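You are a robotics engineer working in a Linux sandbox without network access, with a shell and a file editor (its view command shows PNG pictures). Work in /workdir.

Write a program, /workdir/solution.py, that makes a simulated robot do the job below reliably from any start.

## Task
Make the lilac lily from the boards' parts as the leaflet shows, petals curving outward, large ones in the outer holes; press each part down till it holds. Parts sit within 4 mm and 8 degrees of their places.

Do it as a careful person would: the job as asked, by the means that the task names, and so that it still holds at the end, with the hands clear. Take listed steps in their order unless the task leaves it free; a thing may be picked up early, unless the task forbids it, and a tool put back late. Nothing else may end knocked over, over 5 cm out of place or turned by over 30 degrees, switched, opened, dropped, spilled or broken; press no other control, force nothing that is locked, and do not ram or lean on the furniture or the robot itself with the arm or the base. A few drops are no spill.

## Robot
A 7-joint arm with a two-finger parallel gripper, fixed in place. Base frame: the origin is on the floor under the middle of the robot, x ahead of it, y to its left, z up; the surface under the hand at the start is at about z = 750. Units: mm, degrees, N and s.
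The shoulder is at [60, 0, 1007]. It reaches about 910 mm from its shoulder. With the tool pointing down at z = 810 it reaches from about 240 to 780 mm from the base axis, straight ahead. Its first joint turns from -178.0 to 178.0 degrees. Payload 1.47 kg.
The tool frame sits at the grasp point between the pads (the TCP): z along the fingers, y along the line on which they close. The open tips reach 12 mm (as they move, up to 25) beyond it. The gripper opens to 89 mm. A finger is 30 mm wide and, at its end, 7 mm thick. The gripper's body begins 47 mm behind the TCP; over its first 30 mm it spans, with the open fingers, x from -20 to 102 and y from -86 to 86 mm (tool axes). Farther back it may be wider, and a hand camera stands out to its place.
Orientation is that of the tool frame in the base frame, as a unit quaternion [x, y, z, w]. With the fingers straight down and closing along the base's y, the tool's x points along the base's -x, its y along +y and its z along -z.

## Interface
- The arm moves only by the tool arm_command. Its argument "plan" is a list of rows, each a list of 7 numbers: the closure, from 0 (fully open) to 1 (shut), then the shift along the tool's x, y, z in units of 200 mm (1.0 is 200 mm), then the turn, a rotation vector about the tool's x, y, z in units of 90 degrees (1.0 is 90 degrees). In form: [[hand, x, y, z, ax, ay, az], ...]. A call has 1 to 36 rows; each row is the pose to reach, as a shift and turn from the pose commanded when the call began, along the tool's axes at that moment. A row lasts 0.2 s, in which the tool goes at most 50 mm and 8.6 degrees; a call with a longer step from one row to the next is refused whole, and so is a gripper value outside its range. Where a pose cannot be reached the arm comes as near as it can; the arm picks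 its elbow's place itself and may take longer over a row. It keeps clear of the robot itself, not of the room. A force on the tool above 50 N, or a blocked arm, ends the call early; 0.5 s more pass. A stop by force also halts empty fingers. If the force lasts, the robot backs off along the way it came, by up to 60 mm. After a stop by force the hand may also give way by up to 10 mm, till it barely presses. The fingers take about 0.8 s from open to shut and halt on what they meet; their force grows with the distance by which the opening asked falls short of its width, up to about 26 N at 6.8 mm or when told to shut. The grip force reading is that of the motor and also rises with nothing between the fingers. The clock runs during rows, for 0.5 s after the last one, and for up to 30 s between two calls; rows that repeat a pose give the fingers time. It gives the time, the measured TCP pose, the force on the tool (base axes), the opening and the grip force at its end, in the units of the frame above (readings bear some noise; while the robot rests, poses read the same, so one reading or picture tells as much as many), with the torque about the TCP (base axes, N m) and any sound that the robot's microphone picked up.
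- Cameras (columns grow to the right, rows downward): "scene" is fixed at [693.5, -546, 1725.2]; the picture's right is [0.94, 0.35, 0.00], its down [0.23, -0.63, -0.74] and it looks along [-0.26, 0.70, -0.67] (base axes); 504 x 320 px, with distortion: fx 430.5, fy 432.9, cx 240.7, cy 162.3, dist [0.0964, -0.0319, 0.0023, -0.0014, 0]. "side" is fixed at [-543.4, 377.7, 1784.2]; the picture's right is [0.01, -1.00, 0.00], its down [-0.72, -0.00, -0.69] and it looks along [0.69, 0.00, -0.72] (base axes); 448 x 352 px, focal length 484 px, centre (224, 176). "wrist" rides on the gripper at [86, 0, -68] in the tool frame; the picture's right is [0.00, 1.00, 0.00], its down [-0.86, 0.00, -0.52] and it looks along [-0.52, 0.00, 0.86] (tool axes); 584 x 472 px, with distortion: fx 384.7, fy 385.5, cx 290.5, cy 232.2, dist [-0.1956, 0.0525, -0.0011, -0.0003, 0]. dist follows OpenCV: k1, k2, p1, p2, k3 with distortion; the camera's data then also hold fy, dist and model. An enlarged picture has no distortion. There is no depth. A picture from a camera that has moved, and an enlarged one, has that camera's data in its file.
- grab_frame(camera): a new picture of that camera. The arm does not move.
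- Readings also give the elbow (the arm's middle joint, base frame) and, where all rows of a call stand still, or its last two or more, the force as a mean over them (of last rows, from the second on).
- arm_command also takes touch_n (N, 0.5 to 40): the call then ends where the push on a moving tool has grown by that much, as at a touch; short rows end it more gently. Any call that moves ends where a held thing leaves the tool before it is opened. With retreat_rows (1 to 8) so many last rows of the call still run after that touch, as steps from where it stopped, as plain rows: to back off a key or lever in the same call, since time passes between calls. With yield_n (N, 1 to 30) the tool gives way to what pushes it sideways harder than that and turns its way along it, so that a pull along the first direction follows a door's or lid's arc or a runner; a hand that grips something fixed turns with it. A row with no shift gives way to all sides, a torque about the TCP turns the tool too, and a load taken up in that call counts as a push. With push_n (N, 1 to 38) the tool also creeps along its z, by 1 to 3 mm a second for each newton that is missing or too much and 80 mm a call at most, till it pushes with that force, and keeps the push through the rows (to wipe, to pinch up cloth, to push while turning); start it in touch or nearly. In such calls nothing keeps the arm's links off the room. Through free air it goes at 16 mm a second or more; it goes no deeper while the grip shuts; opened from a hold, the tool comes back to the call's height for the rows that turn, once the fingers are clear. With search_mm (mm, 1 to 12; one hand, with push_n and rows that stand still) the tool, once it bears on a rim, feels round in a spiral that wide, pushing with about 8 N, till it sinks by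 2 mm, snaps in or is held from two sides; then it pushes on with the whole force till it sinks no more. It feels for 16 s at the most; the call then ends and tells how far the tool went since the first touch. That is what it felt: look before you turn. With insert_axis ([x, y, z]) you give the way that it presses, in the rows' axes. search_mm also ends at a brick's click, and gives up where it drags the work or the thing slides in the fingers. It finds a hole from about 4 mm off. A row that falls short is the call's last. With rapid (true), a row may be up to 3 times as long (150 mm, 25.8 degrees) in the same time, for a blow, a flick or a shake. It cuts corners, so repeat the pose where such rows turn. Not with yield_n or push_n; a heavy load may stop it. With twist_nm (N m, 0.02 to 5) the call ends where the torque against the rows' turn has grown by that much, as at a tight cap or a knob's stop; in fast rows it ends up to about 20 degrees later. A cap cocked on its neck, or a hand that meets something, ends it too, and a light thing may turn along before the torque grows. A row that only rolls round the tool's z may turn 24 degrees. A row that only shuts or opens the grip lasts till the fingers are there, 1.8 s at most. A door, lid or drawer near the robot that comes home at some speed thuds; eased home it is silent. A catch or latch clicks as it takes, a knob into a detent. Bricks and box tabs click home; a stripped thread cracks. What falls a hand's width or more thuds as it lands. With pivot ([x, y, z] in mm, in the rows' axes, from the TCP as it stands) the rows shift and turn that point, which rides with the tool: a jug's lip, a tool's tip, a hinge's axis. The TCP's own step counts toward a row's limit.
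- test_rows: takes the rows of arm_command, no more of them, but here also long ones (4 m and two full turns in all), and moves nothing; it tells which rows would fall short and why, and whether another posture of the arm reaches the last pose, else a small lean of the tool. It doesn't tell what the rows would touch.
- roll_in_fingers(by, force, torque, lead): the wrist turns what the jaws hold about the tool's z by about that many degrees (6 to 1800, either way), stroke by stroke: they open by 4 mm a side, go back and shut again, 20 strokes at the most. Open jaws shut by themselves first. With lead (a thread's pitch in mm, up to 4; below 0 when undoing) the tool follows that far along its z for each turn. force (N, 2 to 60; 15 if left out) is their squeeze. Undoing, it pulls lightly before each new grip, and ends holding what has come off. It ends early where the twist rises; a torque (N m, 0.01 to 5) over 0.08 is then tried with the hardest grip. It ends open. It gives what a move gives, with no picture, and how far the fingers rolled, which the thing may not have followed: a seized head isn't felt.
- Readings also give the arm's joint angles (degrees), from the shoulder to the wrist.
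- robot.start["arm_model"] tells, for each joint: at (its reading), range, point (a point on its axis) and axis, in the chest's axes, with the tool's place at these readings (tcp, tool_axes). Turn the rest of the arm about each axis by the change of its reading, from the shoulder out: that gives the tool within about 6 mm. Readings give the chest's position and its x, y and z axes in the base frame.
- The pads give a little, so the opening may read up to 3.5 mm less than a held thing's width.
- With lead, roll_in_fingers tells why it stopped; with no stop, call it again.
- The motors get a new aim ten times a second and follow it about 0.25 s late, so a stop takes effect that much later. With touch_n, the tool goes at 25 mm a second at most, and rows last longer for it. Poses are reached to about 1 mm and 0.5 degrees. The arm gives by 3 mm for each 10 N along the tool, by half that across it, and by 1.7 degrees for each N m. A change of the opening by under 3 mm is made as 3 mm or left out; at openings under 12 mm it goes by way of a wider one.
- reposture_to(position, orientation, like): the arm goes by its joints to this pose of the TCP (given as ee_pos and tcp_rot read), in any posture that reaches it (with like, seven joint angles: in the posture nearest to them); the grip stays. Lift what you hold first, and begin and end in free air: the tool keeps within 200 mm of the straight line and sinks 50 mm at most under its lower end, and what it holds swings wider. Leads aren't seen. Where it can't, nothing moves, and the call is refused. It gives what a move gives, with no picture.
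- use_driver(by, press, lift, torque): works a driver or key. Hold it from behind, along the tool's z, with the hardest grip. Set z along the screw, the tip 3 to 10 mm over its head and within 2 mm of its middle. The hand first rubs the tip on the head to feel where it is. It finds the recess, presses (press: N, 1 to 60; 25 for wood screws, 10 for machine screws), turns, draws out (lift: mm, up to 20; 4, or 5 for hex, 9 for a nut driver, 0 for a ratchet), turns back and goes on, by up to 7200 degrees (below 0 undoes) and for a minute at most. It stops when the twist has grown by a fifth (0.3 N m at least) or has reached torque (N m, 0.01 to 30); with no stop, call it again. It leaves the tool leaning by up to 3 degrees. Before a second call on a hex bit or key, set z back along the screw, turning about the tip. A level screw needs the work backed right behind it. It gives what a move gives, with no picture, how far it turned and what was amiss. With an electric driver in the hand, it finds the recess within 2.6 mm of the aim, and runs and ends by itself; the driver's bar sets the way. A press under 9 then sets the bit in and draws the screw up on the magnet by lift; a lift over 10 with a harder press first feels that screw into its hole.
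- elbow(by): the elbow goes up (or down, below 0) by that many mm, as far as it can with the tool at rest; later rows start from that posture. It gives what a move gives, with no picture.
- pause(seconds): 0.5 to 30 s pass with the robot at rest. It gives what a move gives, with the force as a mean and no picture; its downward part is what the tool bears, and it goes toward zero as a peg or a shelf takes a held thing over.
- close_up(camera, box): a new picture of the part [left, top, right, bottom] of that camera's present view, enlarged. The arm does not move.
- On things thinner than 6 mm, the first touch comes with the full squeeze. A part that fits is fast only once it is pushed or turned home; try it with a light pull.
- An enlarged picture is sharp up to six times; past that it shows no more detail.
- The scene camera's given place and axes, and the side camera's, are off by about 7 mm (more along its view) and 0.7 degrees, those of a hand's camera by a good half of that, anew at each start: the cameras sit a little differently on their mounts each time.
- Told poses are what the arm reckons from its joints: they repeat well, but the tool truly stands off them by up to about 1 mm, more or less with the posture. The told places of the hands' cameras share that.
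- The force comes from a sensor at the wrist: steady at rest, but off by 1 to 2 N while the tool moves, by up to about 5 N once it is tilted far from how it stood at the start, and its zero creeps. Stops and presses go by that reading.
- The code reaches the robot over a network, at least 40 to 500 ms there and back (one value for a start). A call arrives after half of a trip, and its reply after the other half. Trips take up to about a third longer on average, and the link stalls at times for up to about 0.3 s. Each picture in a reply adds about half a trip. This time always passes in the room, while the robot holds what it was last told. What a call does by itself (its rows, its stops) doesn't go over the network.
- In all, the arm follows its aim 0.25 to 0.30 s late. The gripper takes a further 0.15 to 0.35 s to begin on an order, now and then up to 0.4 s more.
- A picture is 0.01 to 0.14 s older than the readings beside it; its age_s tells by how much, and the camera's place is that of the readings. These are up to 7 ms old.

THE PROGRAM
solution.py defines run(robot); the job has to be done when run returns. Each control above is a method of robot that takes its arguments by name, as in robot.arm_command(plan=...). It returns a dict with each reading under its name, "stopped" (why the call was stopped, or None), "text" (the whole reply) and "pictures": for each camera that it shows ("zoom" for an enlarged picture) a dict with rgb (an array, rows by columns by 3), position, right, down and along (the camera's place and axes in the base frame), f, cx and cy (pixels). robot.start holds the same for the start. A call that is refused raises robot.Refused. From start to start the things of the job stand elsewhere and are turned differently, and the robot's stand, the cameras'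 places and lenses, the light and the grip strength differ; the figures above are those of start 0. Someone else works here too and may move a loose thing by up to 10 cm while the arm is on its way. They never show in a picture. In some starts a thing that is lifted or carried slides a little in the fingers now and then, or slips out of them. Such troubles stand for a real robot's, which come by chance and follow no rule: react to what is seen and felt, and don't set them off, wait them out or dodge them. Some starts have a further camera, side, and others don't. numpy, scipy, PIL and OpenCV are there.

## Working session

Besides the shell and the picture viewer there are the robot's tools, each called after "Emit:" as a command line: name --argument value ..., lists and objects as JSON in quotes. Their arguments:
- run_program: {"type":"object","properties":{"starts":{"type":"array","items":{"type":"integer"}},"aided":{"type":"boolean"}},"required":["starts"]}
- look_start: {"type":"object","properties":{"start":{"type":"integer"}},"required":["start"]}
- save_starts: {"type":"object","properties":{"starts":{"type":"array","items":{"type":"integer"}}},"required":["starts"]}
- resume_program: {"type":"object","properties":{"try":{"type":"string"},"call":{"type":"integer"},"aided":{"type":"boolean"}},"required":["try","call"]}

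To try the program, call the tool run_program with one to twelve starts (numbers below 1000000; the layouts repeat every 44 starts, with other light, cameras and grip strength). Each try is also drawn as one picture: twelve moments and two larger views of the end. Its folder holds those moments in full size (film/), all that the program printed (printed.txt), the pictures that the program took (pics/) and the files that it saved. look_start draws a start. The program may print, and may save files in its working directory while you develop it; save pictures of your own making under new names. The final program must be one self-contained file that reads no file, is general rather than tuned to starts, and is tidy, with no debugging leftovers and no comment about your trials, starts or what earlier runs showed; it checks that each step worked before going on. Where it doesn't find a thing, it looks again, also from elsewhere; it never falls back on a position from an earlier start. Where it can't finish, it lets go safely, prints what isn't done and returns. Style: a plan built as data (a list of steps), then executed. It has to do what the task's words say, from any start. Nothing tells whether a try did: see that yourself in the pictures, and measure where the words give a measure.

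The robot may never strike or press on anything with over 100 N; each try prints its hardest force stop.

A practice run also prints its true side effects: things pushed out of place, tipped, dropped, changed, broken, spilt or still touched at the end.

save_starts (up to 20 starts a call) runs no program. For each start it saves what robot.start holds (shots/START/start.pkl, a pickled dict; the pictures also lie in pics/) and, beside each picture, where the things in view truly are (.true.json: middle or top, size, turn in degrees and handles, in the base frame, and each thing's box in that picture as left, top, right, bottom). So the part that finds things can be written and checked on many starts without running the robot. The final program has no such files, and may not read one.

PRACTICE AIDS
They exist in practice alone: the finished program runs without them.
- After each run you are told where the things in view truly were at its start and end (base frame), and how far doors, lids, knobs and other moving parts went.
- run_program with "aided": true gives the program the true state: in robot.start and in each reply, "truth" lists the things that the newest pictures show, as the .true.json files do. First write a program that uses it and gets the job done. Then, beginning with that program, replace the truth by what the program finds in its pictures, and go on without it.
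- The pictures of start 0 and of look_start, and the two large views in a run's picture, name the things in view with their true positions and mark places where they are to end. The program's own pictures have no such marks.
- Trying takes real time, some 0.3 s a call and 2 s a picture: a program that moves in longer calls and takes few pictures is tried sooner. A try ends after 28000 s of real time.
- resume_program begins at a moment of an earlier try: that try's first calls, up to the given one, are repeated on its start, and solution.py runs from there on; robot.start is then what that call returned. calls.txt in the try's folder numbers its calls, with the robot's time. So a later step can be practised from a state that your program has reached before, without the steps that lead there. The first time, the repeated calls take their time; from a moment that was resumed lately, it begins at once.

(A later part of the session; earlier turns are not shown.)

View /workdir/view/m.png

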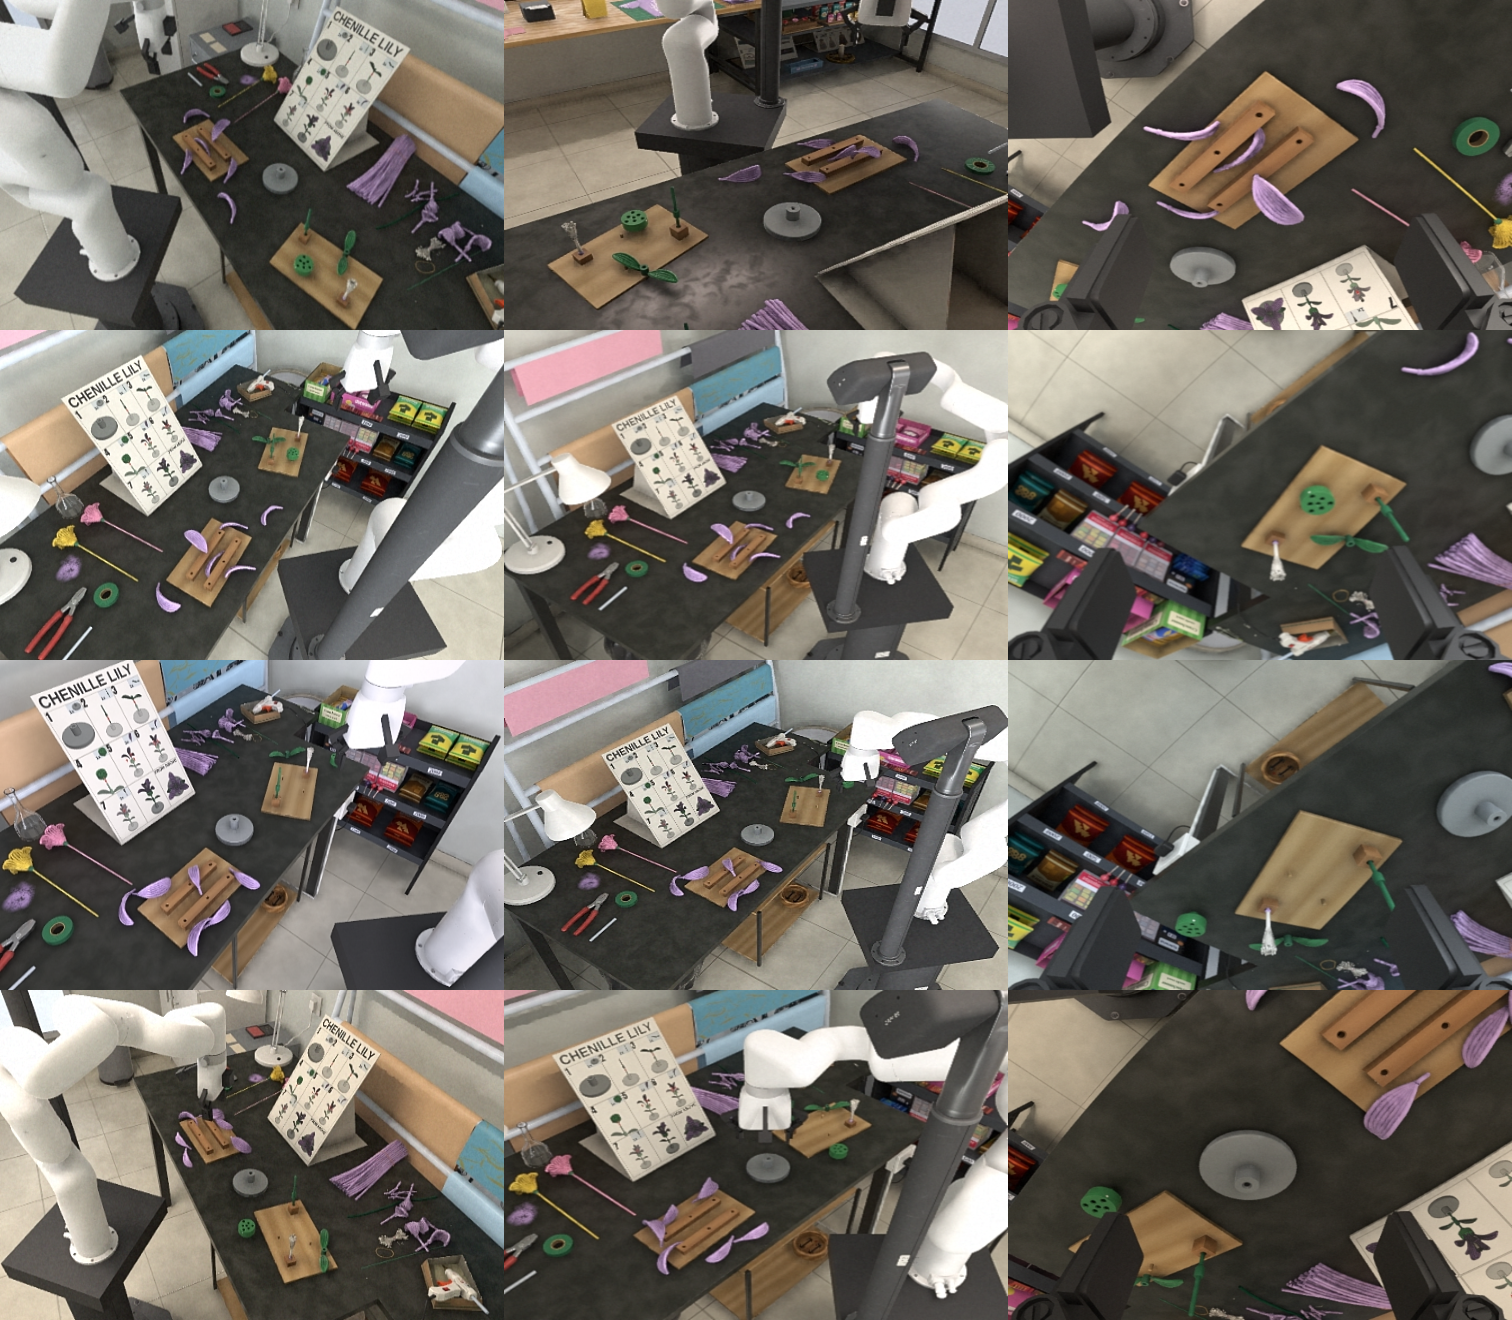

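```bash
cd /workdir && ls && wc -l src/* && cat src/10_geometry.py src/40_arm.py
```

```text
__pycache__
dev
exp
pics
runs
shots
solution.py
src
src019
src024
src026
src027
src028
src030
src031
src031b
src032
src035
src036
src041
start0
tools
view
   209 src/10_geometry.py
    93 src/20_shapes.py
   116 src/25_kinds.py
   399 src/30_vision.py
   244 src/40_arm.py
   360 src/50_bench.py
   105 src/60_grips.py
   220 src/70_planner.py
   335 src/80_hands.py
    50 src/90_plan.py
  2131 total
"""Builds the chenille lily: stem, leaf pair, calyx, large petals, small petals, stamens.

Every thing is found by fitting its shape to the pictures of all the cameras. A part that cannot go
home in the grip that it can be picked up with is first stood up elsewhere and gripped anew.
Poses are 4 x 4 matrices in the base frame; units are mm, degrees and N.
"""
import re
from collections import namedtuple
from contextlib import suppress
from functools import cached_property, lru_cache
from heapq import heappop, heappush
from itertools import product, takewhile, zip_longest

import cv2
import numpy as np
from scipy.spatial import cKDTree
from scipy.spatial.transform import Rotation

# ---------------------------------------------------------------- geometry

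TABLE = 750.0
X, Y, Z = np.eye(3)


def length(v):
    return np.linalg.norm(v, axis=-1)


def unit(v):
    return np.asarray(v, float) / (length(v)[..., None] + 1e-12)


def spin(axis, degrees):
    """The turn about axis 0, 1 or 2; an array of angles gives an array of poses."""
    a = np.radians(np.asarray(degrees, float))
    i, j = (axis + 1) % 3, (axis + 2) % 3
    pose = np.zeros(a.shape + (4, 4))
    pose[..., axis, axis] = pose[..., 3, 3] = 1
    pose[..., i, i] = pose[..., j, j] = np.cos(a)
    pose[..., j, i] = np.sin(a)
    pose[..., i, j] = -pose[..., j, i]
    return pose


def shift(offset):
    return frame(np.eye(3), offset)


def frame(axes, origin=(0, 0, 0)):
    pose = np.eye(4)
    pose[:3, :3], pose[:3, 3] = axes, origin
    return pose


def twist(motion):
    """The pose for a shift (first three numbers) and a rotation vector (last three)."""
    return frame(Rotation.from_rotvec(motion[3:6], degrees=True).as_matrix(), motion[:3])


def untwist(pose):
    return np.r_[pose[:3, 3], Rotation.from_matrix(pose[:3, :3]).as_rotvec(degrees=True)]


def about(point, motion):
    return shift(point) @ motion @ shift(-np.asarray(point))


def aligning(a, b):
    """The least turn that takes direction a to direction b."""
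    axis = np.cross(a, b) + 1e-9 * X
    return twist(np.r_[0, 0, 0, unit(axis) * between(a, b)])


def between(a, b):
    return np.degrees(np.arccos(np.clip((unit(a) * unit(b)).sum(-1), -1, 1)))


def turn_between(a, b):
    trace = (a[..., :3, :3] * b[..., :3, :3]).sum((-1, -2))
    return np.degrees(np.arccos(np.clip((trace - 1) / 2, -1, 1)))


def heading(v):
    return np.degrees(np.arctan2(v[..., 1], v[..., 0]))


def wrap(degrees, period=360):
    return (degrees + period / 2) % period - period / 2


def apply(pose, points):
    return np.asarray(points) @ pose[:3, :3].T + pose[:3, 3]


inverse = np.linalg.inv

# ---------------------------------------------------------------- the robot's shape

SHOULDER = np.array([60.0, 0, 1007])
UPPER_ARM = np.array([52.5, 0, 293])
FOREARM = np.array([-77.5, 0, 342.5])
HAND = np.array([-76, 0, 246.8])
JOINT_LOW = np.array([-130, -55, -100, 32, -172, -78, -172])
JOINT_HIGH = np.array([160, 105, 100, 162, 172, 145, 172])
OPEN = 88.8
CAMERA = shift([86.5, 0, -68]) @ spin(1, -31.1) @ spin(2, 90)


def forward(q):
    """The tool's pose, the elbow and the wrist for joint angles q, or for an array of them."""
    q = np.moveaxis(np.asarray(q, float), -1, 0)
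    elbow = shift(SHOULDER) @ spin(2, q[0]) @ spin(1, q[1]) @ spin(2, q[2]) @ shift(UPPER_ARM)
    wrist = elbow @ spin(1, q[3]) @ shift(FOREARM)
    tool = wrist @ spin(2, q[4]) @ spin(1, q[5]) @ shift(HAND) @ spin(2, q[6] + 180)
    return tool, elbow[..., :3, 3], wrist[..., :3, 3]


def postures(tool):
    """Joint angles that reach a pose, sampled over the last joint."""
    q7 = np.arange(-164.0, 165, 2)
    hand = tool @ spin(2, -180 - q7)
    reach = tool[:3, 3] - hand[:, :3, :3] @ HAND - SHOULDER
    bend = (length(reach) ** 2 - UPPER_ARM @ UPPER_ARM - FOREARM @ FOREARM) / (
        2 * length(UPPER_ARM) * length(FOREARM))
    q7, hand, reach, bend = (a[abs(bend) < 1] for a in (q7, hand, reach, bend))
    if not len(q7):
        return np.zeros((0, 7))
    q4 = np.degrees(np.arccos(bend)) + between(UPPER_ARM, FOREARM)
    in_forearm = spin(1, -q4)[:, :3, :3] @ UPPER_ARM + FOREARM
    in_hand = np.einsum("nji,nj->ni", hand[:, :3, :3], reach)
    cosine = in_forearm[:, 2] / np.hypot(in_hand[:, 0], in_hand[:, 2])
    found = []
    for wrist_side in (1, -1):
        q6 = wrap(np.degrees(wrist_side * np.arccos(cosine.clip(-1, 1))
                             - np.arctan2(in_hand[:, 0], in_hand[:, 2])))
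        q5 = wrap(heading(in_forearm)
                  - heading(np.einsum("nij,nj->ni", spin(1, q6)[:, :3, :3], in_hand)))
        upper = hand @ spin(1, -q6) @ spin(2, -q5) @ spin(1, -q4)
        for side in (1, -1):
            q1, q2 = heading(side * upper[:, :3, 2]), side * between(upper[:, :3, 2], Z)
            q3 = heading(side * upper[:, 2, :2] * [-1, 1])
            found.append(np.c_[q1, q2, q3, q4, q5, q6, q7][abs(cosine) < 1])
    q = np.vstack(found)
    return q[((q > JOINT_LOW) & (q < JOINT_HIGH)).all(1) & (q[:, 5] > 8)]


def awkwardness(q):
    """A cost that is low with the elbow up, the wrist bent down and the joints well inside their ranges."""
    room = np.minimum(q - JOINT_LOW, JOINT_HIGH - q)
    return (0.5 * abs(q[..., 2]) + 0.1 * abs(q[..., 4]) + 2 * (22 - q[..., 5]).clip(0, 30)
            + (18 - room).clip(0).sum(-1))


def track(q, goal):
    """The joint angles that a straight move from q to the goal ends in, or None."""
    for _ in range(25):
        poses = forward(q + 0.01 * np.eye(8, 7, -1))[0]
        error = untwist(inverse(poses[0]) @ goal) / [17, 17, 17, 1, 1, 1]
        if length(error) < 0.03:
            return q if ((q > JOINT_LOW) & (q < JOINT_HIGH)).all() else None
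        change = inverse(poses[0]) @ poses[1:] * 100
        slope = np.c_[change[:, :3, 3] / 17, np.degrees(change[:, [2, 0, 1], [1, 2, 0]])]
        step = slope @ np.linalg.solve(slope.T @ slope + 1e-4 * np.eye(6), error)
        q = q + step * min(1, 8 / abs(step).max())
    return None


def tip_depth(opening):
    return np.sqrt(55 ** 2 - (min(opening, OPEN) / 2 - 8.2) ** 2) - 30.2


def hand_boxes(opening):
    """The +y half of the hand as boxes in the tool frame, each with the room that it is given."""
    y, z = opening / 2, tip_depth(opening)
    boxes = np.array([
        [-15, y, z - 38, 15, y + 6.5, z, 0],                  # pad
        [-8, y + 6, z - 42, 8, y + 13.5, z - 7, 0],           # finger
        [-14, y + 2, z - 75, 14, y + 20, z - 40, 1],          # knuckles
        [-12, y + 2, z - 75, 12, y + 28, z - 51, 1],
        [-7, 20, z - 98, 7, 0.8 * y + 55, z - 60, 2],         # outer link
        [-26, -50, -80, 26, 50, -47, 3],                      # body
        [-37, -52, -160, 37, 52, -80, 6],
        [-57, -22, -128, 0, 22, -80, 6],                      # plug
        [72, -17, -85, 101, 17, -57, 4],                      # camera
        [0, -17, -125, 114, 17, -76, 4]])
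    return boxes[:, :3], boxes[:, 3:6], boxes[:, 6]


def hand_corners(opening):
    """The corners of the hand's boxes, by side and box; the last four of each are toward +x."""
    low, high, _ = hand_boxes(opening)
    half = np.array([list(product(*zip(a - [2, 0.5, 2], b + 2))) for a, b in zip(low, high)])
    return np.array([half, half * [1, -1, 1]])


def arm_balls(q):
    """Balls (x, y, z, radius) that cover the arm."""
    tool, elbow, wrist = forward(q)
    chain = np.c_[[*apply(tool, np.outer((95, 170, 245), -Z)), wrist, elbow, SHOULDER, SHOULDER / 2],
                  [42, 58, 62, 75, 105, 105, 130]]
    return np.linspace(chain[:-1], chain[1:], 10).reshape(-1, 4)


def arm_hides(q, point, eye):
    balls, way = arm_balls(q), unit(eye - point)
    along = ((balls[:, :3] - point) @ way).clip(0)
    return (length(balls[:, :3] - point - np.outer(along, way)) < balls[:, 3]).any()


# ---------------------------------------------------------------- free space

AMPLE = 30      # more room than this is not looked for


class Setback(Exception):
    """Something did not go as planned, and can be tried again."""


class Stuck(Exception):
    """There is no way to go on."""


def hand_height(tool, opening):
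    low, high, margin = hand_boxes(opening)
    up = tool[2, :3] * [1, -np.sign(tool[2, 1]), 1]
    return (tool[2, 3] + np.minimum(low * up, high * up).sum(1) - TABLE - 2 * margin).min()


class Space:
    """Tells how much room the hand, the arm and a carried part have among given points."""

    def __init__(self, points):
        self.points, self.columns = points, points.T.copy()
        self.tree = cKDTree(points)

    def hand_gap(self, tool, opening, sweep=0, closing=False):
        """With sweep, also on the way in along the tool's z; with closing, also between the pads."""
        low, high, margin = hand_boxes(opening)
        low[:, 2] -= sweep
        if closing:
            low[0, 1] = -high[0, 1]
        x, y, z = tool[:3, :3].T @ self.columns - (tool[:3, 3] @ tool[:3, :3])[:, None]
        y = abs(y)
        near = (z < 25 + AMPLE) & (y < 95 + AMPLE) & (abs(x) < np.where(z < -14, 120, 15) + AMPLE)
        gaps = [np.maximum(low[:, k, None] - v[near], v[near] - high[:, k, None])
                for k, v in enumerate((x, y, z))]
        return (np.maximum(np.maximum(*gaps[:2]), gaps[2]) - margin[:, None]).min(initial=AMPLE)

    def hand_room(self, tool, opening, sweep=0, closing=False):
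        height = hand_height(tool, opening)
        return height if height < 0 else min(height, self.hand_gap(tool, opening, sweep, closing))

    def way_out(self, tool, opening):
        """How far the hand has to draw back to be clear."""
        return next((back for back in range(20, 110, 10) if self.hand_gap(
            tool @ shift(-back * Z), opening, closing=True) > 13), 110)

    def arm_room(self, q):
        tool, elbow, wrist = forward(q)
        centres = np.stack([tool[..., :3, 3] - back * tool[..., :3, 2] for back in (180, 245)]
                           + [wrist + t * (elbow - wrist) for t in np.linspace(0, 1, 6)], -2)
        reach = self.tree.query(centres, distance_upper_bound=120)[0]
        radii = np.r_[52, 55, 70, 60, 70, 80, 90, 90]
        return (np.minimum(reach, centres[..., 2] - TABLE - 15) - radii).min(-1)

    def part_gap(self, points):
        return self.tree.query(points, distance_upper_bound=40)[0].min(initial=40)

    def part_room(self, points):
        return min(self.part_gap(points), points[:, 2].min() - TABLE)

    def posture(self, tool, near, then=()):
        """Good joint angles for a pose, from which straight moves reach the poses that follow."""
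        options = postures(tool)
        if len(options):
            options = options[self.arm_room(options) > 12]
        cost = awkwardness(options) + 0.1 * abs(options - near).sum(1)
        for q in options[cost.argsort()[:9:4]]:
            end = q
            for goal in then:
                end = track(end, goal)
                if end is None or self.arm_room(end) < 5 or abs(end - q).max() > 50:
                    break
            else:
                return q
        return None

    def rooms(self, q, opening, load):
        """The room that arm, hand and load have, in one of the postures q after another."""
        for tool, room in zip(forward(q)[0], self.arm_room(q)):
            yield min(room, self.hand_room(tool, opening, closing=True),
                      AMPLE if load is None else self.part_room(apply(tool, load)))

    def narrowing(self, start, end, opening, load):
        """By how much the way between two postures is tighter than it should be so far from its ends."""
        span = abs(end - start).max()
        gone = np.linspace(0, span, int(span / 2.5) + 2)
        rooms = list(takewhile(lambda room: room > 1,
                               self.rooms(np.linspace(start, end, len(gone)), opening, load)))
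        if len(rooms) < len(gone) or min(rooms) < min(rooms[0], rooms[-1], 17) - 2:
            return np.inf
        return (np.minimum(rooms[0] + gone, rooms[-1] + gone[::-1]).clip(0, AMPLE) - rooms).max()

    def route(self, start, end, opening, load=None, hazard=None):
        """Postures to go through, by the shortest way that has room and is safe for a load."""
        anchors = np.unique(np.round([start, end, tucked(start), tucked(end)], 1), axis=0)
        stops = np.vstack([*map(detours, anchors)])
        stops = np.vstack([start, end, stops[[room > 12 for room in self.rooms(stops, opening, load)]]])
        legs = abs(stops[:, None] - stops).max(-1)
        if load is not None:
            legs *= 1 + hazard(stops[:, None], stops, load.mean(0)) / 30
        queue, reached = [(0, 0, [0], True)], set()
        while queue:
            outlook, cost, way, checked = heappop(queue)
            if way[-1] in reached:
                continue
            if not checked:
                narrowing = self.narrowing(*stops[way[-2:]], opening, load)
                if narrowing < 16:
                    heappush(queue, (outlook + 5 * narrowing, cost + 5 * narrowing, way, True))
            elif way[-1] == 1:
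                return list(stops[way[1:]])
            else:
                reached.add(way[-1])
                for stop, leg in enumerate(legs[way[-1]] + 25):
                    rest = abs(stops[stop] - end).max() + 25 * (stop != 1)
                    heappush(queue, (cost + leg + rest, cost + leg, way + [stop], False))
        return None


def detours(q):
    """Postures with the tool drawn back, aside, up or in from where it is, or the whole arm raised."""
    tool = forward(q)[0]
    inward = -unit(tool[:3, 3] * [1, 1, 0])
    offsets = [-80 * tool[:3, 2], *(spin(2, range(60, 360, 60))[:, :3, :3] @ inward * 80)]
    offsets += [max(0, TABLE + height - tool[2, 3]) * Z + way * inward
                for height, way in product((0, 170, 260, 370), (0, 70, 160, -70))]
    found = [track(q, shift(offset) @ tool) for offset in np.unique(np.round(offsets), axis=0)]
    raised = (q - np.outer((7, 18), np.eye(7)[1])).clip(JOINT_LOW)
    return [tucked(q), *raised] + [other for other in found if other is not None and other is not q]


def tucked(q):
    return np.array([heading(forward(q)[0][:3, 3] - SHOULDER), 0, 0, 90, 0, 90, q[6]])


# ---------------------------------------------------------------- the arm

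class Arm:
    """The robot's controls, in poses of the base frame."""

    def __init__(self, robot):
        self.robot = robot
        self.snaps, self.snapped = 0, False
        self.read(robot.start, np.eye(4))
        self.asked = self.opening

    def read(self, reply, aim):
        self.reply = reply
        self.tool = frame(Rotation.from_quat(reply["tcp_rot"]).as_matrix(), reply["ee_pos"])
        arrived = length((aim - self.tool)[:3, 3]) < 2.5 and turn_between(aim, self.tool) < 1.5
        self.aim = aim if arrived and not reply.get("stopped") else self.tool
        self.joints = np.array(reply["joint angles"], float)
        self.force = np.array(reply["ft_force"], float)
        self.opening, self.squeeze = reply["gripper_width"], reply["gripper_force"]
        for sound in re.findall("snap|pop", str(reply.get("heard"))):
            self.snapped = sound == "snap"
            self.snaps += 1 if self.snapped else -1

    def rows(self, motions, **options):
        closure = float(np.clip(1 - self.asked / OPEN, 0, 1))
        plan = [[closure, *(motion / [200, 200, 200, 90, 90, 90]).tolist()] for motion in motions]
        self.read(self.robot.arm_command(plan=plan, **options), self.aim @ twist(motions[-1]))
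        return not self.reply["stopped"]

    def fingers(self, opening):
        if opening != self.asked:
            self.asked = opening
            self.rows(np.zeros((1, 6)))

    def move(self, goal, step=30, **options):
        """Goes straight to a pose, by so many mm a row; tells whether nothing stopped it."""
        motion = untwist(inverse(self.aim) @ goal)
        count = int(min(36, max(length(motion[:3]) / step, length(motion[3:]) / 7.5) + 1))
        return self.rows(np.outer(np.arange(1, count + 1) / count, motion), **options)

    def move_by(self, offset, step=30, **options):
        return self.move(shift(offset) @ self.aim, step, **options)

    def press(self, force, unloaded, **options):
        """Presses down, then eases off; `unloaded` is the upward force that is read in free air."""
        self.rows(np.zeros((6, 6)), push_n=float(np.clip(force + unloaded, 1, 38)),
                  insert_axis=(-self.tool[2, :3]).tolist(), **options)
        for _ in range(4):
            if self.force[2] - unloaded > 4:
                self.move_by((self.force[2] - unloaded) / 3.2 * Z)
        self.aim = self.tool

    def swing(self, q, splits=2):
        """Goes by the joints, in halves where the whole way is too curved or is refused."""
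        if abs(q - self.joints).max() < 0.5:
            return True
        tools = forward(np.linspace(self.joints, q, 15))[0]
        path, goal = tools[:, :3, 3], tools[-1]
        sag = min(path[0, 2], path[-1, 2]) - path[:, 2].min()
        bow = length(path - np.linspace(path[0], path[-1], 15)).max()
        if sag < 35 and bow < 150:
            try:
                self.read(self.robot.reposture_to(
                    position=goal[:3, 3].tolist(), like=q.tolist(),
                    orientation=Rotation.from_matrix(goal[:3, :3]).as_quat().tolist()), goal)
                return not self.reply["stopped"]
            except self.robot.Refused:
                pass
        if not splits:
            end = track(self.joints, goal)
            return end is not None and abs(end - q).max() < 20 and self.move(goal, 45)
        return self.swing((self.joints + q) / 2, splits - 1) and self.swing(q, splits - 1)


class Camera:
    """Takes views with one of the robot's cameras."""

    def __init__(self, arm, name):
        self.arm, self.name, self.lens = arm, name, arm.robot.start["pictures"][name]
        self.fixed = name != "wrist"
        self.gains, self.mount = colour_gains(self.lens["rgb"]), np.eye(4)
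        self.doubt = np.array((8, 8, 15, 1, 1, 1) if self.fixed else (4, 4, 6, 0.5, 0.5, 0.5))

    @property
    def told(self):
        return camera_pose(self.lens) if self.fixed else self.arm.tool @ CAMERA

    def box_around(self, points):
        lens, size = self.lens, np.array(self.lens["rgb"].shape[1::-1])
        seen = apply(inverse(self.told @ self.mount), points)
        rays = (seen[:, :2] / np.maximum(seen[:, 2:], 1)).clip(-1, 1)
        bulge = np.polyval([*lens.get("dist", [0, 0])[1::-1], 1], length(rays) ** 2)
        pixels = (rays * bulge[:, None] * lens["f"] + [lens["cx"], lens["cy"]]).clip(0, size)
        half = (np.ptp(pixels, axis=0) / 2 + (8 if self.fixed else 45)).clip(size / 12, size / 2)
        middle = ((pixels.min(0) + pixels.max(0)) / 2).clip(half, size - half)
        return np.r_[middle - half, middle + half].astype(int).tolist()

    def view(self, points, screens=np.zeros((0, 4))):
        """A view enlarged to the points; `screens` are balls that may stand in the way."""
        arm = self.arm
        reply = arm.robot.close_up(camera=self.name, box=self.box_around(points))
        view = View(reply["pictures"]["zoom"], self, points.mean(0))
        view.mark_hand(arm.tool, hand_corners(arm.opening)[:, :None if self.fixed else 4])
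        if self.fixed:
            view.mark_balls(np.vstack([arm_balls(arm.joints), screens]))
        return view
```

```bash
cd /workdir && cat src/50_bench.py src/60_grips.py
```

```text
# ---------------------------------------------------------------- what is on the table

def board_pattern(x, y):
    return 2 * ((abs(x) < 120) & (abs(y) < 75)) - 1 * ((abs(x) < 140) & (abs(y) < 95))


def holder_pattern(x, y):
    return 2 * (np.hypot(x, y) < 55) - 1 * (np.hypot(x, y) < 75)


def leaflet_pattern(x, y):
    return (y < 90) * (2 * ((abs(x) < 140 + 0.15 * y) & (y > 0)) - 1 * ((abs(x) < 175) & (y > -30)))


def within(centre, radius):
    return lambda points: length((points - centre)[..., :2]) < radius


def surroundings(point, radius):
    """Points that mark out a flat space around a point."""
    return np.vstack([point + spin(2, range(0, 360, 30))[:, :3, :3] @ [radius, 0, z] for z in (-20, 60)])


def viewpoints(point, distance, tool, views):
    """Tool poses that look at a point; those that are handy and unlike earlier views cost least."""
    bearing, elevation, roll = np.array(list(product(
        range(0, 360, 30), (82, 70, 58, 46, 34), range(0, 360, 30)))).T
    cameras = (shift(point) @ spin(2, bearing) @ spin(1, 270 - elevation) @ spin(2, roll)
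               @ shift(-distance * Z))
    tools = cameras @ inverse(CAMERA)
    cost = between(tools[:, :3, 2], -Z) + 0.15 * turn_between(tools, tool)
    for view in views:
        cost += 4 * np.maximum(0, 48 - between(cameras[:, :3, 2], point - view.pose[:3, 3]))
    return zip(cost, tools)


def cheapest(options, judge, patience):
    """Judges (cost, ...) options, cheap ones first, until so many have passed; returns the best."""
    passed = []
    for option in sorted(options, key=lambda option: option[0]):
        if len(passed) == patience or any(best.cost < option[0] + 3 for best in passed):
            break
        passed += filter(None, [judge(*option)])
    return min(passed, key=lambda best: best.cost, default=None)


Stance = namedtuple("Stance", "cost posture")

# In the frame of the row of boards (x to the right, y to the back): the room that is left to the craft
# supplies and the desk lamp around the work place, and the spots inside it where a part may be laid.
KEEP_OUT = np.vstack([Shape().box((-700, 215, 0), (800, 500, 45), 20).skin,
                      Shape().box((520, -130, 0), (800, 215, 45), 20).skin,
                      Shape().turned([(160, 290), (160, 480)], 48).skin[::7] + [-550, 270, 0]])
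RESTING_SPOTS = np.array([(x, y, 0) for x, y in product(range(-480, 331, 30), range(-30, 141, 17))
                          if x > -290 or y < 60])
BLOOM = Shape().turned([(70, 90), (85, 270)], 32).skin[::3]     # the finished flower over its holder
NARROW = 25     # the opening of empty fingers where there is little room


class Bench:
    """Keeps track of the things on the table, and takes the hand safely among them."""

    def __init__(self, robot, kinds):
        self.arm = Arm(robot)
        self.kinds = kinds
        self.wrist = Camera(self.arm, "wrist")
        self.fixed = [Camera(self.arm, name) for name in robot.start["pictures"] if name != "wrist"]
        self.cameras = [self.wrist, *self.fixed]
        self.things, self.flower, self.redone, self.scenes = [], [], [], []
        self.held = self.lost_at = self.row = None
        self.leaflet = self.keep_out = np.zeros((0, 3))
        tops = [camera.lens["position"] for camera in self.fixed]
        self.masts = np.vstack([np.linspace([*top[:2], TABLE], top, 60) for top in tops])

    def the(self, kind):
        return next(thing for thing in self.flower + self.things if thing.kind is kind)

    def loose_parts(self):
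        return [thing for thing in self.things
                if thing.kind.freedom is LOOSE and thing not in self.flower]

    def pressed_parts(self):
        return [part for part in self.flower if part.kind not in (HOLDER, LEAVES)]

    def petals(self):
        return [part for part in self.flower if part.kind.colour is lilac]

    def space(self, without=(), in_bloom=False):
        return Space(np.vstack([self.masts, self.leaflet, self.keep_out]
                               + [apply(thing.pose, BLOOM) for thing in self.flower[:in_bloom]]
                               + [thing.skin for thing in self.things if thing not in without]))

    def brink(self, points):
        """How far into the strip along the table's near edge a part may land that falls from the points."""
        local = apply(inverse(self.row), points)
        return (0.3 * local[..., 2] - local[..., 1] - 40).clip(0)

    def hazard(self, start, end, middle):
        """The same on average for a held part's middle, on the way between two postures."""
        tools = forward(np.linspace(start, end, 9))[0]
        return self.brink(tools[..., :3, :3] @ middle + tools[..., :3, 3]).mean(0)

    def travel(self, q):
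        """Goes to a posture; tells whether there was a way."""
        arm = self.arm
        load = apply(inverse(self.held.tool), self.held.skin[::5]) if self.held else None
        space = self.space()
        if not self.held and arm.asked > NARROW + 10 and (
                space.hand_room(forward(q)[0], arm.opening) < 15
                or not space.route(arm.joints, q, arm.opening)):
            arm.fingers(NARROW)

        def room(tool):
            posture = track(arm.joints, tool)
            return -np.inf if posture is None else next(space.rooms([posture], arm.opening, load))

        for _ in range(3):
            way = space.route(arm.joints, q, arm.opening, load, self.hazard)
            if way or room(arm.tool) > 15:
                break
            arm.move(max((shift(40 * unit(step)) @ arm.aim for step in (
                -arm.aim[:3, 2], Z, Z + X, Z - X, Z + Y, Z - Y)), key=room), 5, touch_n=5)
        if way and not all(arm.swing(posture) for posture in way):
            raise Setback("the arm was stopped on its way")
        return bool(way)

    def reaches(self, q):
        """Tries to go to a posture; tells whether the arm is there."""
        try:
            return q is not None and self.travel(q)
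        except Setback:
            return False

    def open_wide(self):
        """Takes empty fingers out of the camera's view as far as there is room."""
        arm, space = self.arm, self.space()
        for opening in (OPEN, 65, 45):
            if not self.held and arm.asked < opening - 5 and space.hand_room(arm.tool, opening) > 6:
                arm.fingers(opening)

    def views(self, points, cameras=None):
        """Views of the points as the arm stands, by all cameras unless some are named."""
        screens = np.c_[self.leaflet, np.full(len(self.leaflet), 12)]
        views = [camera.view(points, screens) for camera in cameras or self.cameras]
        if self.held:
            self.held.follow(self.arm.tool)
            for view in views:
                view.hidden |= cv2.dilate(view.silhouette(self.held), None,
                                          iterations=int(2 * view.scale) + 1)
        return views

    def look_at(self, point, distance, views=()):
        """The given views and, if the arm can take it, one more from another side."""
        arm, space = self.arm, self.space()

        def judge(cost, tool):
            if tool[2, 3] > TABLE + 150 and space.hand_room(tool, OPEN, closing=True) > 15:
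                q = space.posture(tool, arm.joints)
                if q is not None and awkwardness(q) < 30:
                    return Stance(cost + 0.2 * abs(q - arm.joints).max(), q)

        stance = cheapest(viewpoints(point, distance, arm.tool, views), judge, 12)
        if stance and self.reaches(stance.posture):
            self.open_wide()
            return [*views, *self.views(surroundings(point, distance), [self.wrist])]
        return list(views)

    def overview(self, bearings):
        views = []
        for bearing in sorted(bearings, reverse=bool(heading(self.arm.tool[:3, 3]) > 15)):
            camera = spin(2, bearing) @ shift([450, 0, TABLE + 480]) @ spin(1, 170) @ spin(2, -90)
            if self.reaches(self.space().posture(camera @ inverse(CAMERA), self.arm.joints)):
                views += self.views(surroundings(apply(camera, 480 * Z), 600), [self.wrist])
        return views

    def take_stock(self):
        """Finds the boards, the holder and the leaflet, then the parts around the boards."""
        for bearings in ((-22, 12, 46), (-45, -15, 15, 45, 75), (-60, -30, 0, 30, 60, 90)):
            views = self.overview(bearings)
            if self.find_furniture(views):
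                break
        else:
            raise Setback("the boards, the holder and the leaflet were not all found")
        boards = sorted(self.things[:2], key=lambda b: length(b.middle - self.arm.tool[:3, 3]))
        surveys = []
        for board, other in (boards, boards[::-1]):
            surveys.append(self.survey(board.middle, 400))
            views += surveys[-1] + self.views(np.vstack([other.skin, self.the(HOLDER).skin]), self.fixed)
        for board, survey in zip(boards, surveys):
            self.find_again(board, survey[:-len(self.fixed)])
        calibrate([self.wrist], [(self.things, [v for v in views if v.mount is self.wrist.mount])], 10)
        for camera in self.fixed:
            aim_roughly(camera.mount, boards, views)
        calibrate(self.cameras, [(self.things, views)], 10)
        for board, survey in zip(boards, surveys):
            for colour in (lilac,) if board.kind is PETAL_BOARD else (green, white):
                self.find_parts(colour, survey, board.middle, 270)
        self.align_cameras(self.things, views)

    def align_cameras(self, things, views):
        """Corrects the cameras' mounts by these views of the things, and by the earlier scenes."""
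        calibrate(self.cameras, [*self.scenes, (things, views)], 3)
        self.scenes.append(([Thing(thing.kind, thing.pose) for thing in things], views))

    def find_furniture(self, views):
        """The petal board is to the left, the stem board to the right, the leaflet behind them."""
        in_reach, yaws = within(0, 850), range(0, 180, 4)
        score, first = find_patch(views, wood, 8, board_pattern, yaws, in_reach)
        if score < 0.3:
            return False
        score, second = find_patch(views, wood, 8, board_pattern, yaws, lambda points: (
            within(first[:3, 3], 650)(points) & ~within(first[:3, 3], 280)(points)
            & in_reach(points) & ~within(0, 300)(points)))
        if score < 0.3:
            return False
        right, left = sorted([first, second], key=lambda pose: heading(pose[:3, 3]))
        row = shift((left + right)[:3, 3] / 2) @ spin(2, heading((right - left)[:3, 3]))
        score, holder = find_patch(views, pale, 16, holder_pattern, [0], within(row[:3, 3], 230))
        other_score, leaflet = find_patch(
            views, pale, 0, leaflet_pattern, heading(row[:3, 0]) + np.arange(-24, 25, 3),
            within(apply(row, 200 * Y), 220))
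        if min(score, other_score) < 0.4:
            return False
        left, right = (pose @ spin(2, 180 * (pose[:3, 0] @ row[:3, 0] < 0)) for pose in (left, right))
        self.flower = [Thing(HOLDER, holder)]
        self.things = [Thing(PETAL_BOARD, left), Thing(STEM_BOARD, right), *self.flower]
        self.leaflet = apply(leaflet @ spin(0, -30), Shape().box((-152, -5, 0), (152, 10, 420), 12).skin)
        self.row, self.keep_out = row, apply(row, KEEP_OUT)
        return True

    def survey(self, point, distance):
        """Three views from the wrist, then one from each fixed camera."""
        views = []
        for _ in range(3):
            views = self.look_at(point, distance, views)
        return views + self.views(surroundings(point, 0.6 * distance), self.fixed)

    def group(self, thing):
        """A thing and all that is fast to it."""
        fast = self.flower[:1] + self.pressed_parts()
        return fast if thing in fast else [thing]

    def confirm(self, base, views):
        """Refines the place of a board or of the flower; searches for it unless it is clearly there."""
        freedom = UNTURNED if base in self.flower else SETTLED
        if Fit(self.group(base), views, self.things, freedom).solve(4) < 0.55:
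            self.glance_at(base)

    def find_again(self, base, views):
        """Searches for a board, or for the flower, around where it was."""
        moved = self.flower if base in self.flower else [base]
        base, before = moved[0], Fit(moved, views, self.things, SETTLED)
        before.equations(1)
        if before.match > 0.6:
            return
        height, pattern = (16, holder_pattern) if base.kind is HOLDER else (8, board_pattern)
        yaws = heading(base.pose[:3, 0]) + np.arange(-44, 45, 4)
        score, found = find_patch(views, base.kind.colour, height, pattern, yaws,
                                  within(base.middle, 130))
        turns = range(-60, 61, 20) if len(moved) > 2 else [0]
        changes = [np.eye(4)] + [(shift((found - base.pose)[:3, 3]) @ about(base.middle, spin(2, yaw))
                                  if base.kind is HOLDER else found @ inverse(base.pose))
                                 for yaw in turns if score > 0.3]
        trials = [[Thing(thing.kind, change @ thing.pose) for thing in moved] for change in changes]
        others = [thing for thing in self.things if thing not in moved]
        best = max((Fit(trial, views, others + trial) for trial in trials), key=lambda fit: fit.solve(10))
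        if best.match > base.kind.likely and best.matched > 1.2 * before.matched + 20:
            for thing, copy in zip(moved, best.things):
                thing.pose = copy.pose

    def glance_at(self, base, cameras=None):
        """Looks, as the arm stands, whether a board or the flower has been moved."""
        group = self.group(base)
        points = np.vstack([surroundings(group[0].middle, 160), *(thing.skin for thing in group)])
        self.find_again(base, self.views(points, cameras))

    def forget(self, part):
        self.things.remove(part)
        self.flower = [thing for thing in self.flower if thing is not part]
        self.lost_at = part.middle

    def find_parts(self, colour, views, centre, radius):
        """Checks the known parts of a colour near a spot, and looks there for the missing ones."""
        for part in self.loose_parts():
            if part.kind.colour is colour and within(centre, radius)(part.middle):
                shown = coloured_share(views, colour, part.skin)[1] > 1
                if shown.mean() > 0.7 and Fit([part], views, self.things).solve() < part.kind.likely:
                    self.forget(part)
        stand = self.the(STEM_BOARD)
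        for kind, hole in zip((STEM, STAMENS), stand.kind.shape.holes):
            part = Thing(kind, stand.pose @ shift([*hole[:2], 8]))
            if kind in self.missing(colour) and Fit([part], views, self.things).solve() > kind.likely:
                self.things.append(part)
        if self.missing(colour):
            self.things += discover(self.missing(colour), views, centre, radius, self.things)

    def missing(self, colour):
        kinds = [kind for kind in self.kinds if kind.colour is colour]
        for thing in self.things:
            if thing.kind in kinds:
                kinds.remove(thing.kind)
        return kinds

    def look_again(self, colour, spot, distance=260):
        views = self.survey(spot, distance)
        if len(views) > 1:
            for base in self.things[:3]:
                if within(spot, 130)(base.skin).mean() > 0.3:
                    self.find_again(base, views)
            self.find_parts(colour, views, spot, 0.6 * distance)

    def locate(self, kind):
        """The loose parts of a kind. If none is known, searches ever farther afield."""
        home, other = self.the(PETAL_BOARD), self.the(STEM_BOARD)
        if kind.colour is not lilac:
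            home, other = other, home
        spots = [] if self.lost_at is None else [self.lost_at]
        spots += [home.middle, self.the(HOLDER).middle,
                  *apply(home.pose, list(product((-150, 150), (110, -110), [0]))), other.middle]
        for spot in spots:
            if not any(part.kind is kind for part in self.loose_parts()):
                self.look_again(kind.colour, np.r_[spot[:2], TABLE + 20], 330)
        return [part for part in self.loose_parts() if part.kind is kind]

    def add_fast(self, part, pose):
        """Takes a part that has snapped in into the flower, and has a look at it there."""
        part.pose = pose
        self.flower.append(part)
        if part.kind is CALYX:
            views = self.survey(part.middle, 190)
            best_fit(part, [pose], views, self.things)
            self.align_cameras(self.flower, views)
        elif part in self.petals() and self.misfit(part, self.views(surroundings(part.middle, 75))) > 1:
            self.review()

    def misfit(self, part, views):
        """How far a part is seen to be from its place; over 1 is clearly too far."""
        seen, others = Thing(part.kind, part.pose), [thing for thing in self.things if thing is not part]
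        match = Fit([seen], views, others).solve()
        return max(turn_between(seen.pose, part.pose) / 10, length(seen.middle - part.middle) / 7,
                   2.5 - 5 * match)

    def needs_review(self):
        """Whether a petal has been heard to pop out."""
        return self.arm.snaps < len(self.pressed_parts()) and bool(self.petals())

    def review(self):
        """Looks at the petals from several sides. Those out of place count as loose again; after a
        pop, so does the one that fits worst, among those that have been done anew least often."""
        centre = self.the(CALYX).middle + 30 * Z
        views = self.survey(centre, 260)
        self.find_again(self.the(HOLDER), views)
        misfits = {petal: self.misfit(petal, views) - self.redone.count(petal) for petal in self.petals()}
        for petal in sorted(misfits, key=misfits.get, reverse=True):
            if misfits[petal] > 1 or self.needs_review():
                self.flower.remove(petal)
                self.redone.append(petal)
        self.find_parts(lilac, views, centre, 120)


# ---------------------------------------------------------------- ways to hold the parts

# hold: the tool's pose in the part's frame. lead: the same from its foot, once it is squeezed.
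# shut: the opening that is asked for. rolls: the fingers turn the part square to them as they close.
# serves: the most that it is good for.
Grip = namedtuple("Grip", "hold lead width shut rolls serves cost")
MOVE, STAND, HOME = range(3)
BLADES = {LARGE: LARGE_BLADE, SMALL: SMALL_BLADE}
FLATTEST = 0.48


def between_pads(points, tool, opening):
    """Those points, in the tool frame, that the pads would close on."""
    local = apply(inverse(tool), points)
    behind_tips = tip_depth(opening) - local[:, 2]
    return local[(abs(local[:, 0]) < 15) & (behind_tips > 0) & (behind_tips < 38)]


def grips_at(kind, site, leans, depths, shut=0.0, rolls=False, serves=HOME, cost=0):
    """Grips that close along a site's y, lean from its -z and reach beyond it by the depths."""
    grips = []
    for lean, depth, flip in product(leans, depths, (0, 180)):
        tool = site @ spin(1, 180 + lean) @ spin(2, flip) @ shift((depth - tip_depth(16)) * Z)
        across = between_pads(kind.shape.skin, tool @ shift(rolls * (19 - depth) * Z), 16)[:, 1]
        width = np.ptp(across)
        hold = tool @ shift([0, across.min() + width / 2, tip_depth(16) - tip_depth(width)])
        lead = inverse(Thing(kind, np.eye(4), hold, FLATTEST).foot) @ hold
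        grips.append(Grip(hold, lead, width, shut * width, rolls, serves,
                          cost + 1.5 * (max(depths) - depth)))
    return grips


def face_site(blade, station):
    spine, normal = blade_spine(blade)
    return shift(spine[station]) @ aligning(-Y, normal[station])


def edge_site(blade, station):
    return shift(apply(face_site(blade, station), -4 * Y)) @ spin(2, 90)


def both_ways(*angles):
    return sorted({sign * angle for angle in angles for sign in (1, -1)})


def round_grips(kind, height, leans, depths, **how):
    return [grip for yaw in range(0, 180, 15) for grip in grips_at(
        kind, shift(height * Z) @ spin(2, yaw), both_ways(*leans), depths, **how)]


def petal_grips(kind, edges, reach):
    """A petal is pressed home by its edges; the pads have to reach so far over its widest place."""
    blade, grips = BLADES[kind], []
    for station in (3, 4, 5, 6, 7, 9):
        depths = [depth for depth in range(-6, 9, 2) if depth + blade.widths[station] > 7]
        grips += grips_at(kind, face_site(blade, station), both_ways(55, 65, 75, 90, 115), depths,
                          rolls=True, serves=STAND if station < 9 else MOVE, cost=4 * abs(station - 5))
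    for station in edges:
        for grip in grips_at(kind, edge_site(blade, station), range(-150, 151, 15), (2, 5, 8, 11, 14)):
            x, _, z = apply(inverse(grip.hold), edge_site(blade, 7)[:3, 3])
            cover = min(tip_depth(grip.width) - z, 19 - abs(x))
            grips.append(grip._replace(serves=HOME if cover > reach else STAND,
                                       cost=2.5 * max(0, 12 - cover)))
    return grips


def leaf_grips():
    """The leaf pair is held lightly, as its bore closes in a firm grip."""
    grips = grips_at(LEAVES, shift(10 * Z), both_ways(0, 15, 30, 45, 150, 180), (-4, -1, 2, 5), shut=0.87)
    grips = [grip for grip in grips if grip.width < 15]
    for yaw in (90, -90):
        grips += grips_at(LEAVES, spin(2, yaw) @ face_site(LEAF_BLADE, 5), both_ways(70, 90),
                          (0, 3, 6, 9), shut=0.55, rolls=True, cost=20)
    return grips


def rough_grips(part):
    """Firm grips on any stretch of a part as it lies, to take it to where it can be gripped well."""
    shape, level, grips = part.kind.shape, frame(part.pose[:3, :3].T), []
    for point, yaw, tilt in product(shape.sample(14), range(0, 180, 30), (0, 30, -30)):
        site = shift(point) @ level @ spin(2, yaw) @ spin(0, tilt)
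        for grip in grips_at(part.kind, site, both_ways(0, 25, 50), (5, 9), serves=MOVE):
            _, y, z = between_pads(shape.skin, grip.hold, grip.width).T
            contact = max(z[side * y > (side * y).max() - 1.5].min() for side in (1, -1))
            bite = tip_depth(grip.width) - contact
            if grip.width < 50 and bite > 1:
                grips.append(grip._replace(cost=20 + grip.width + 6 * max(0, 7 - bite)))
    return grips


GRIP_MAKERS = {
    STEM: lambda: (round_grips(STEM, 122, (0, 15, 30), [12])
                   + round_grips(STEM, 67, (45, 55, 65), range(-4, 9, 2), cost=15)),
    LEAVES: leaf_grips,
    CALYX: lambda: round_grips(CALYX, 28, (0, 15, 30, 45, 60, 90, 135, 180), (5, 9)),
    LARGE: lambda: petal_grips(LARGE, (4, 6, 7, 8, 9), 9),
    SMALL: lambda: petal_grips(SMALL, (5, 7, 8, 9), -2),
    STAMENS: lambda: round_grips(STAMENS, 92, (0, 15, 30, 45, 55), range(-3, 13, 3))}


@lru_cache
def grips_of(kind):
    return GRIP_MAKERS[kind]()
```

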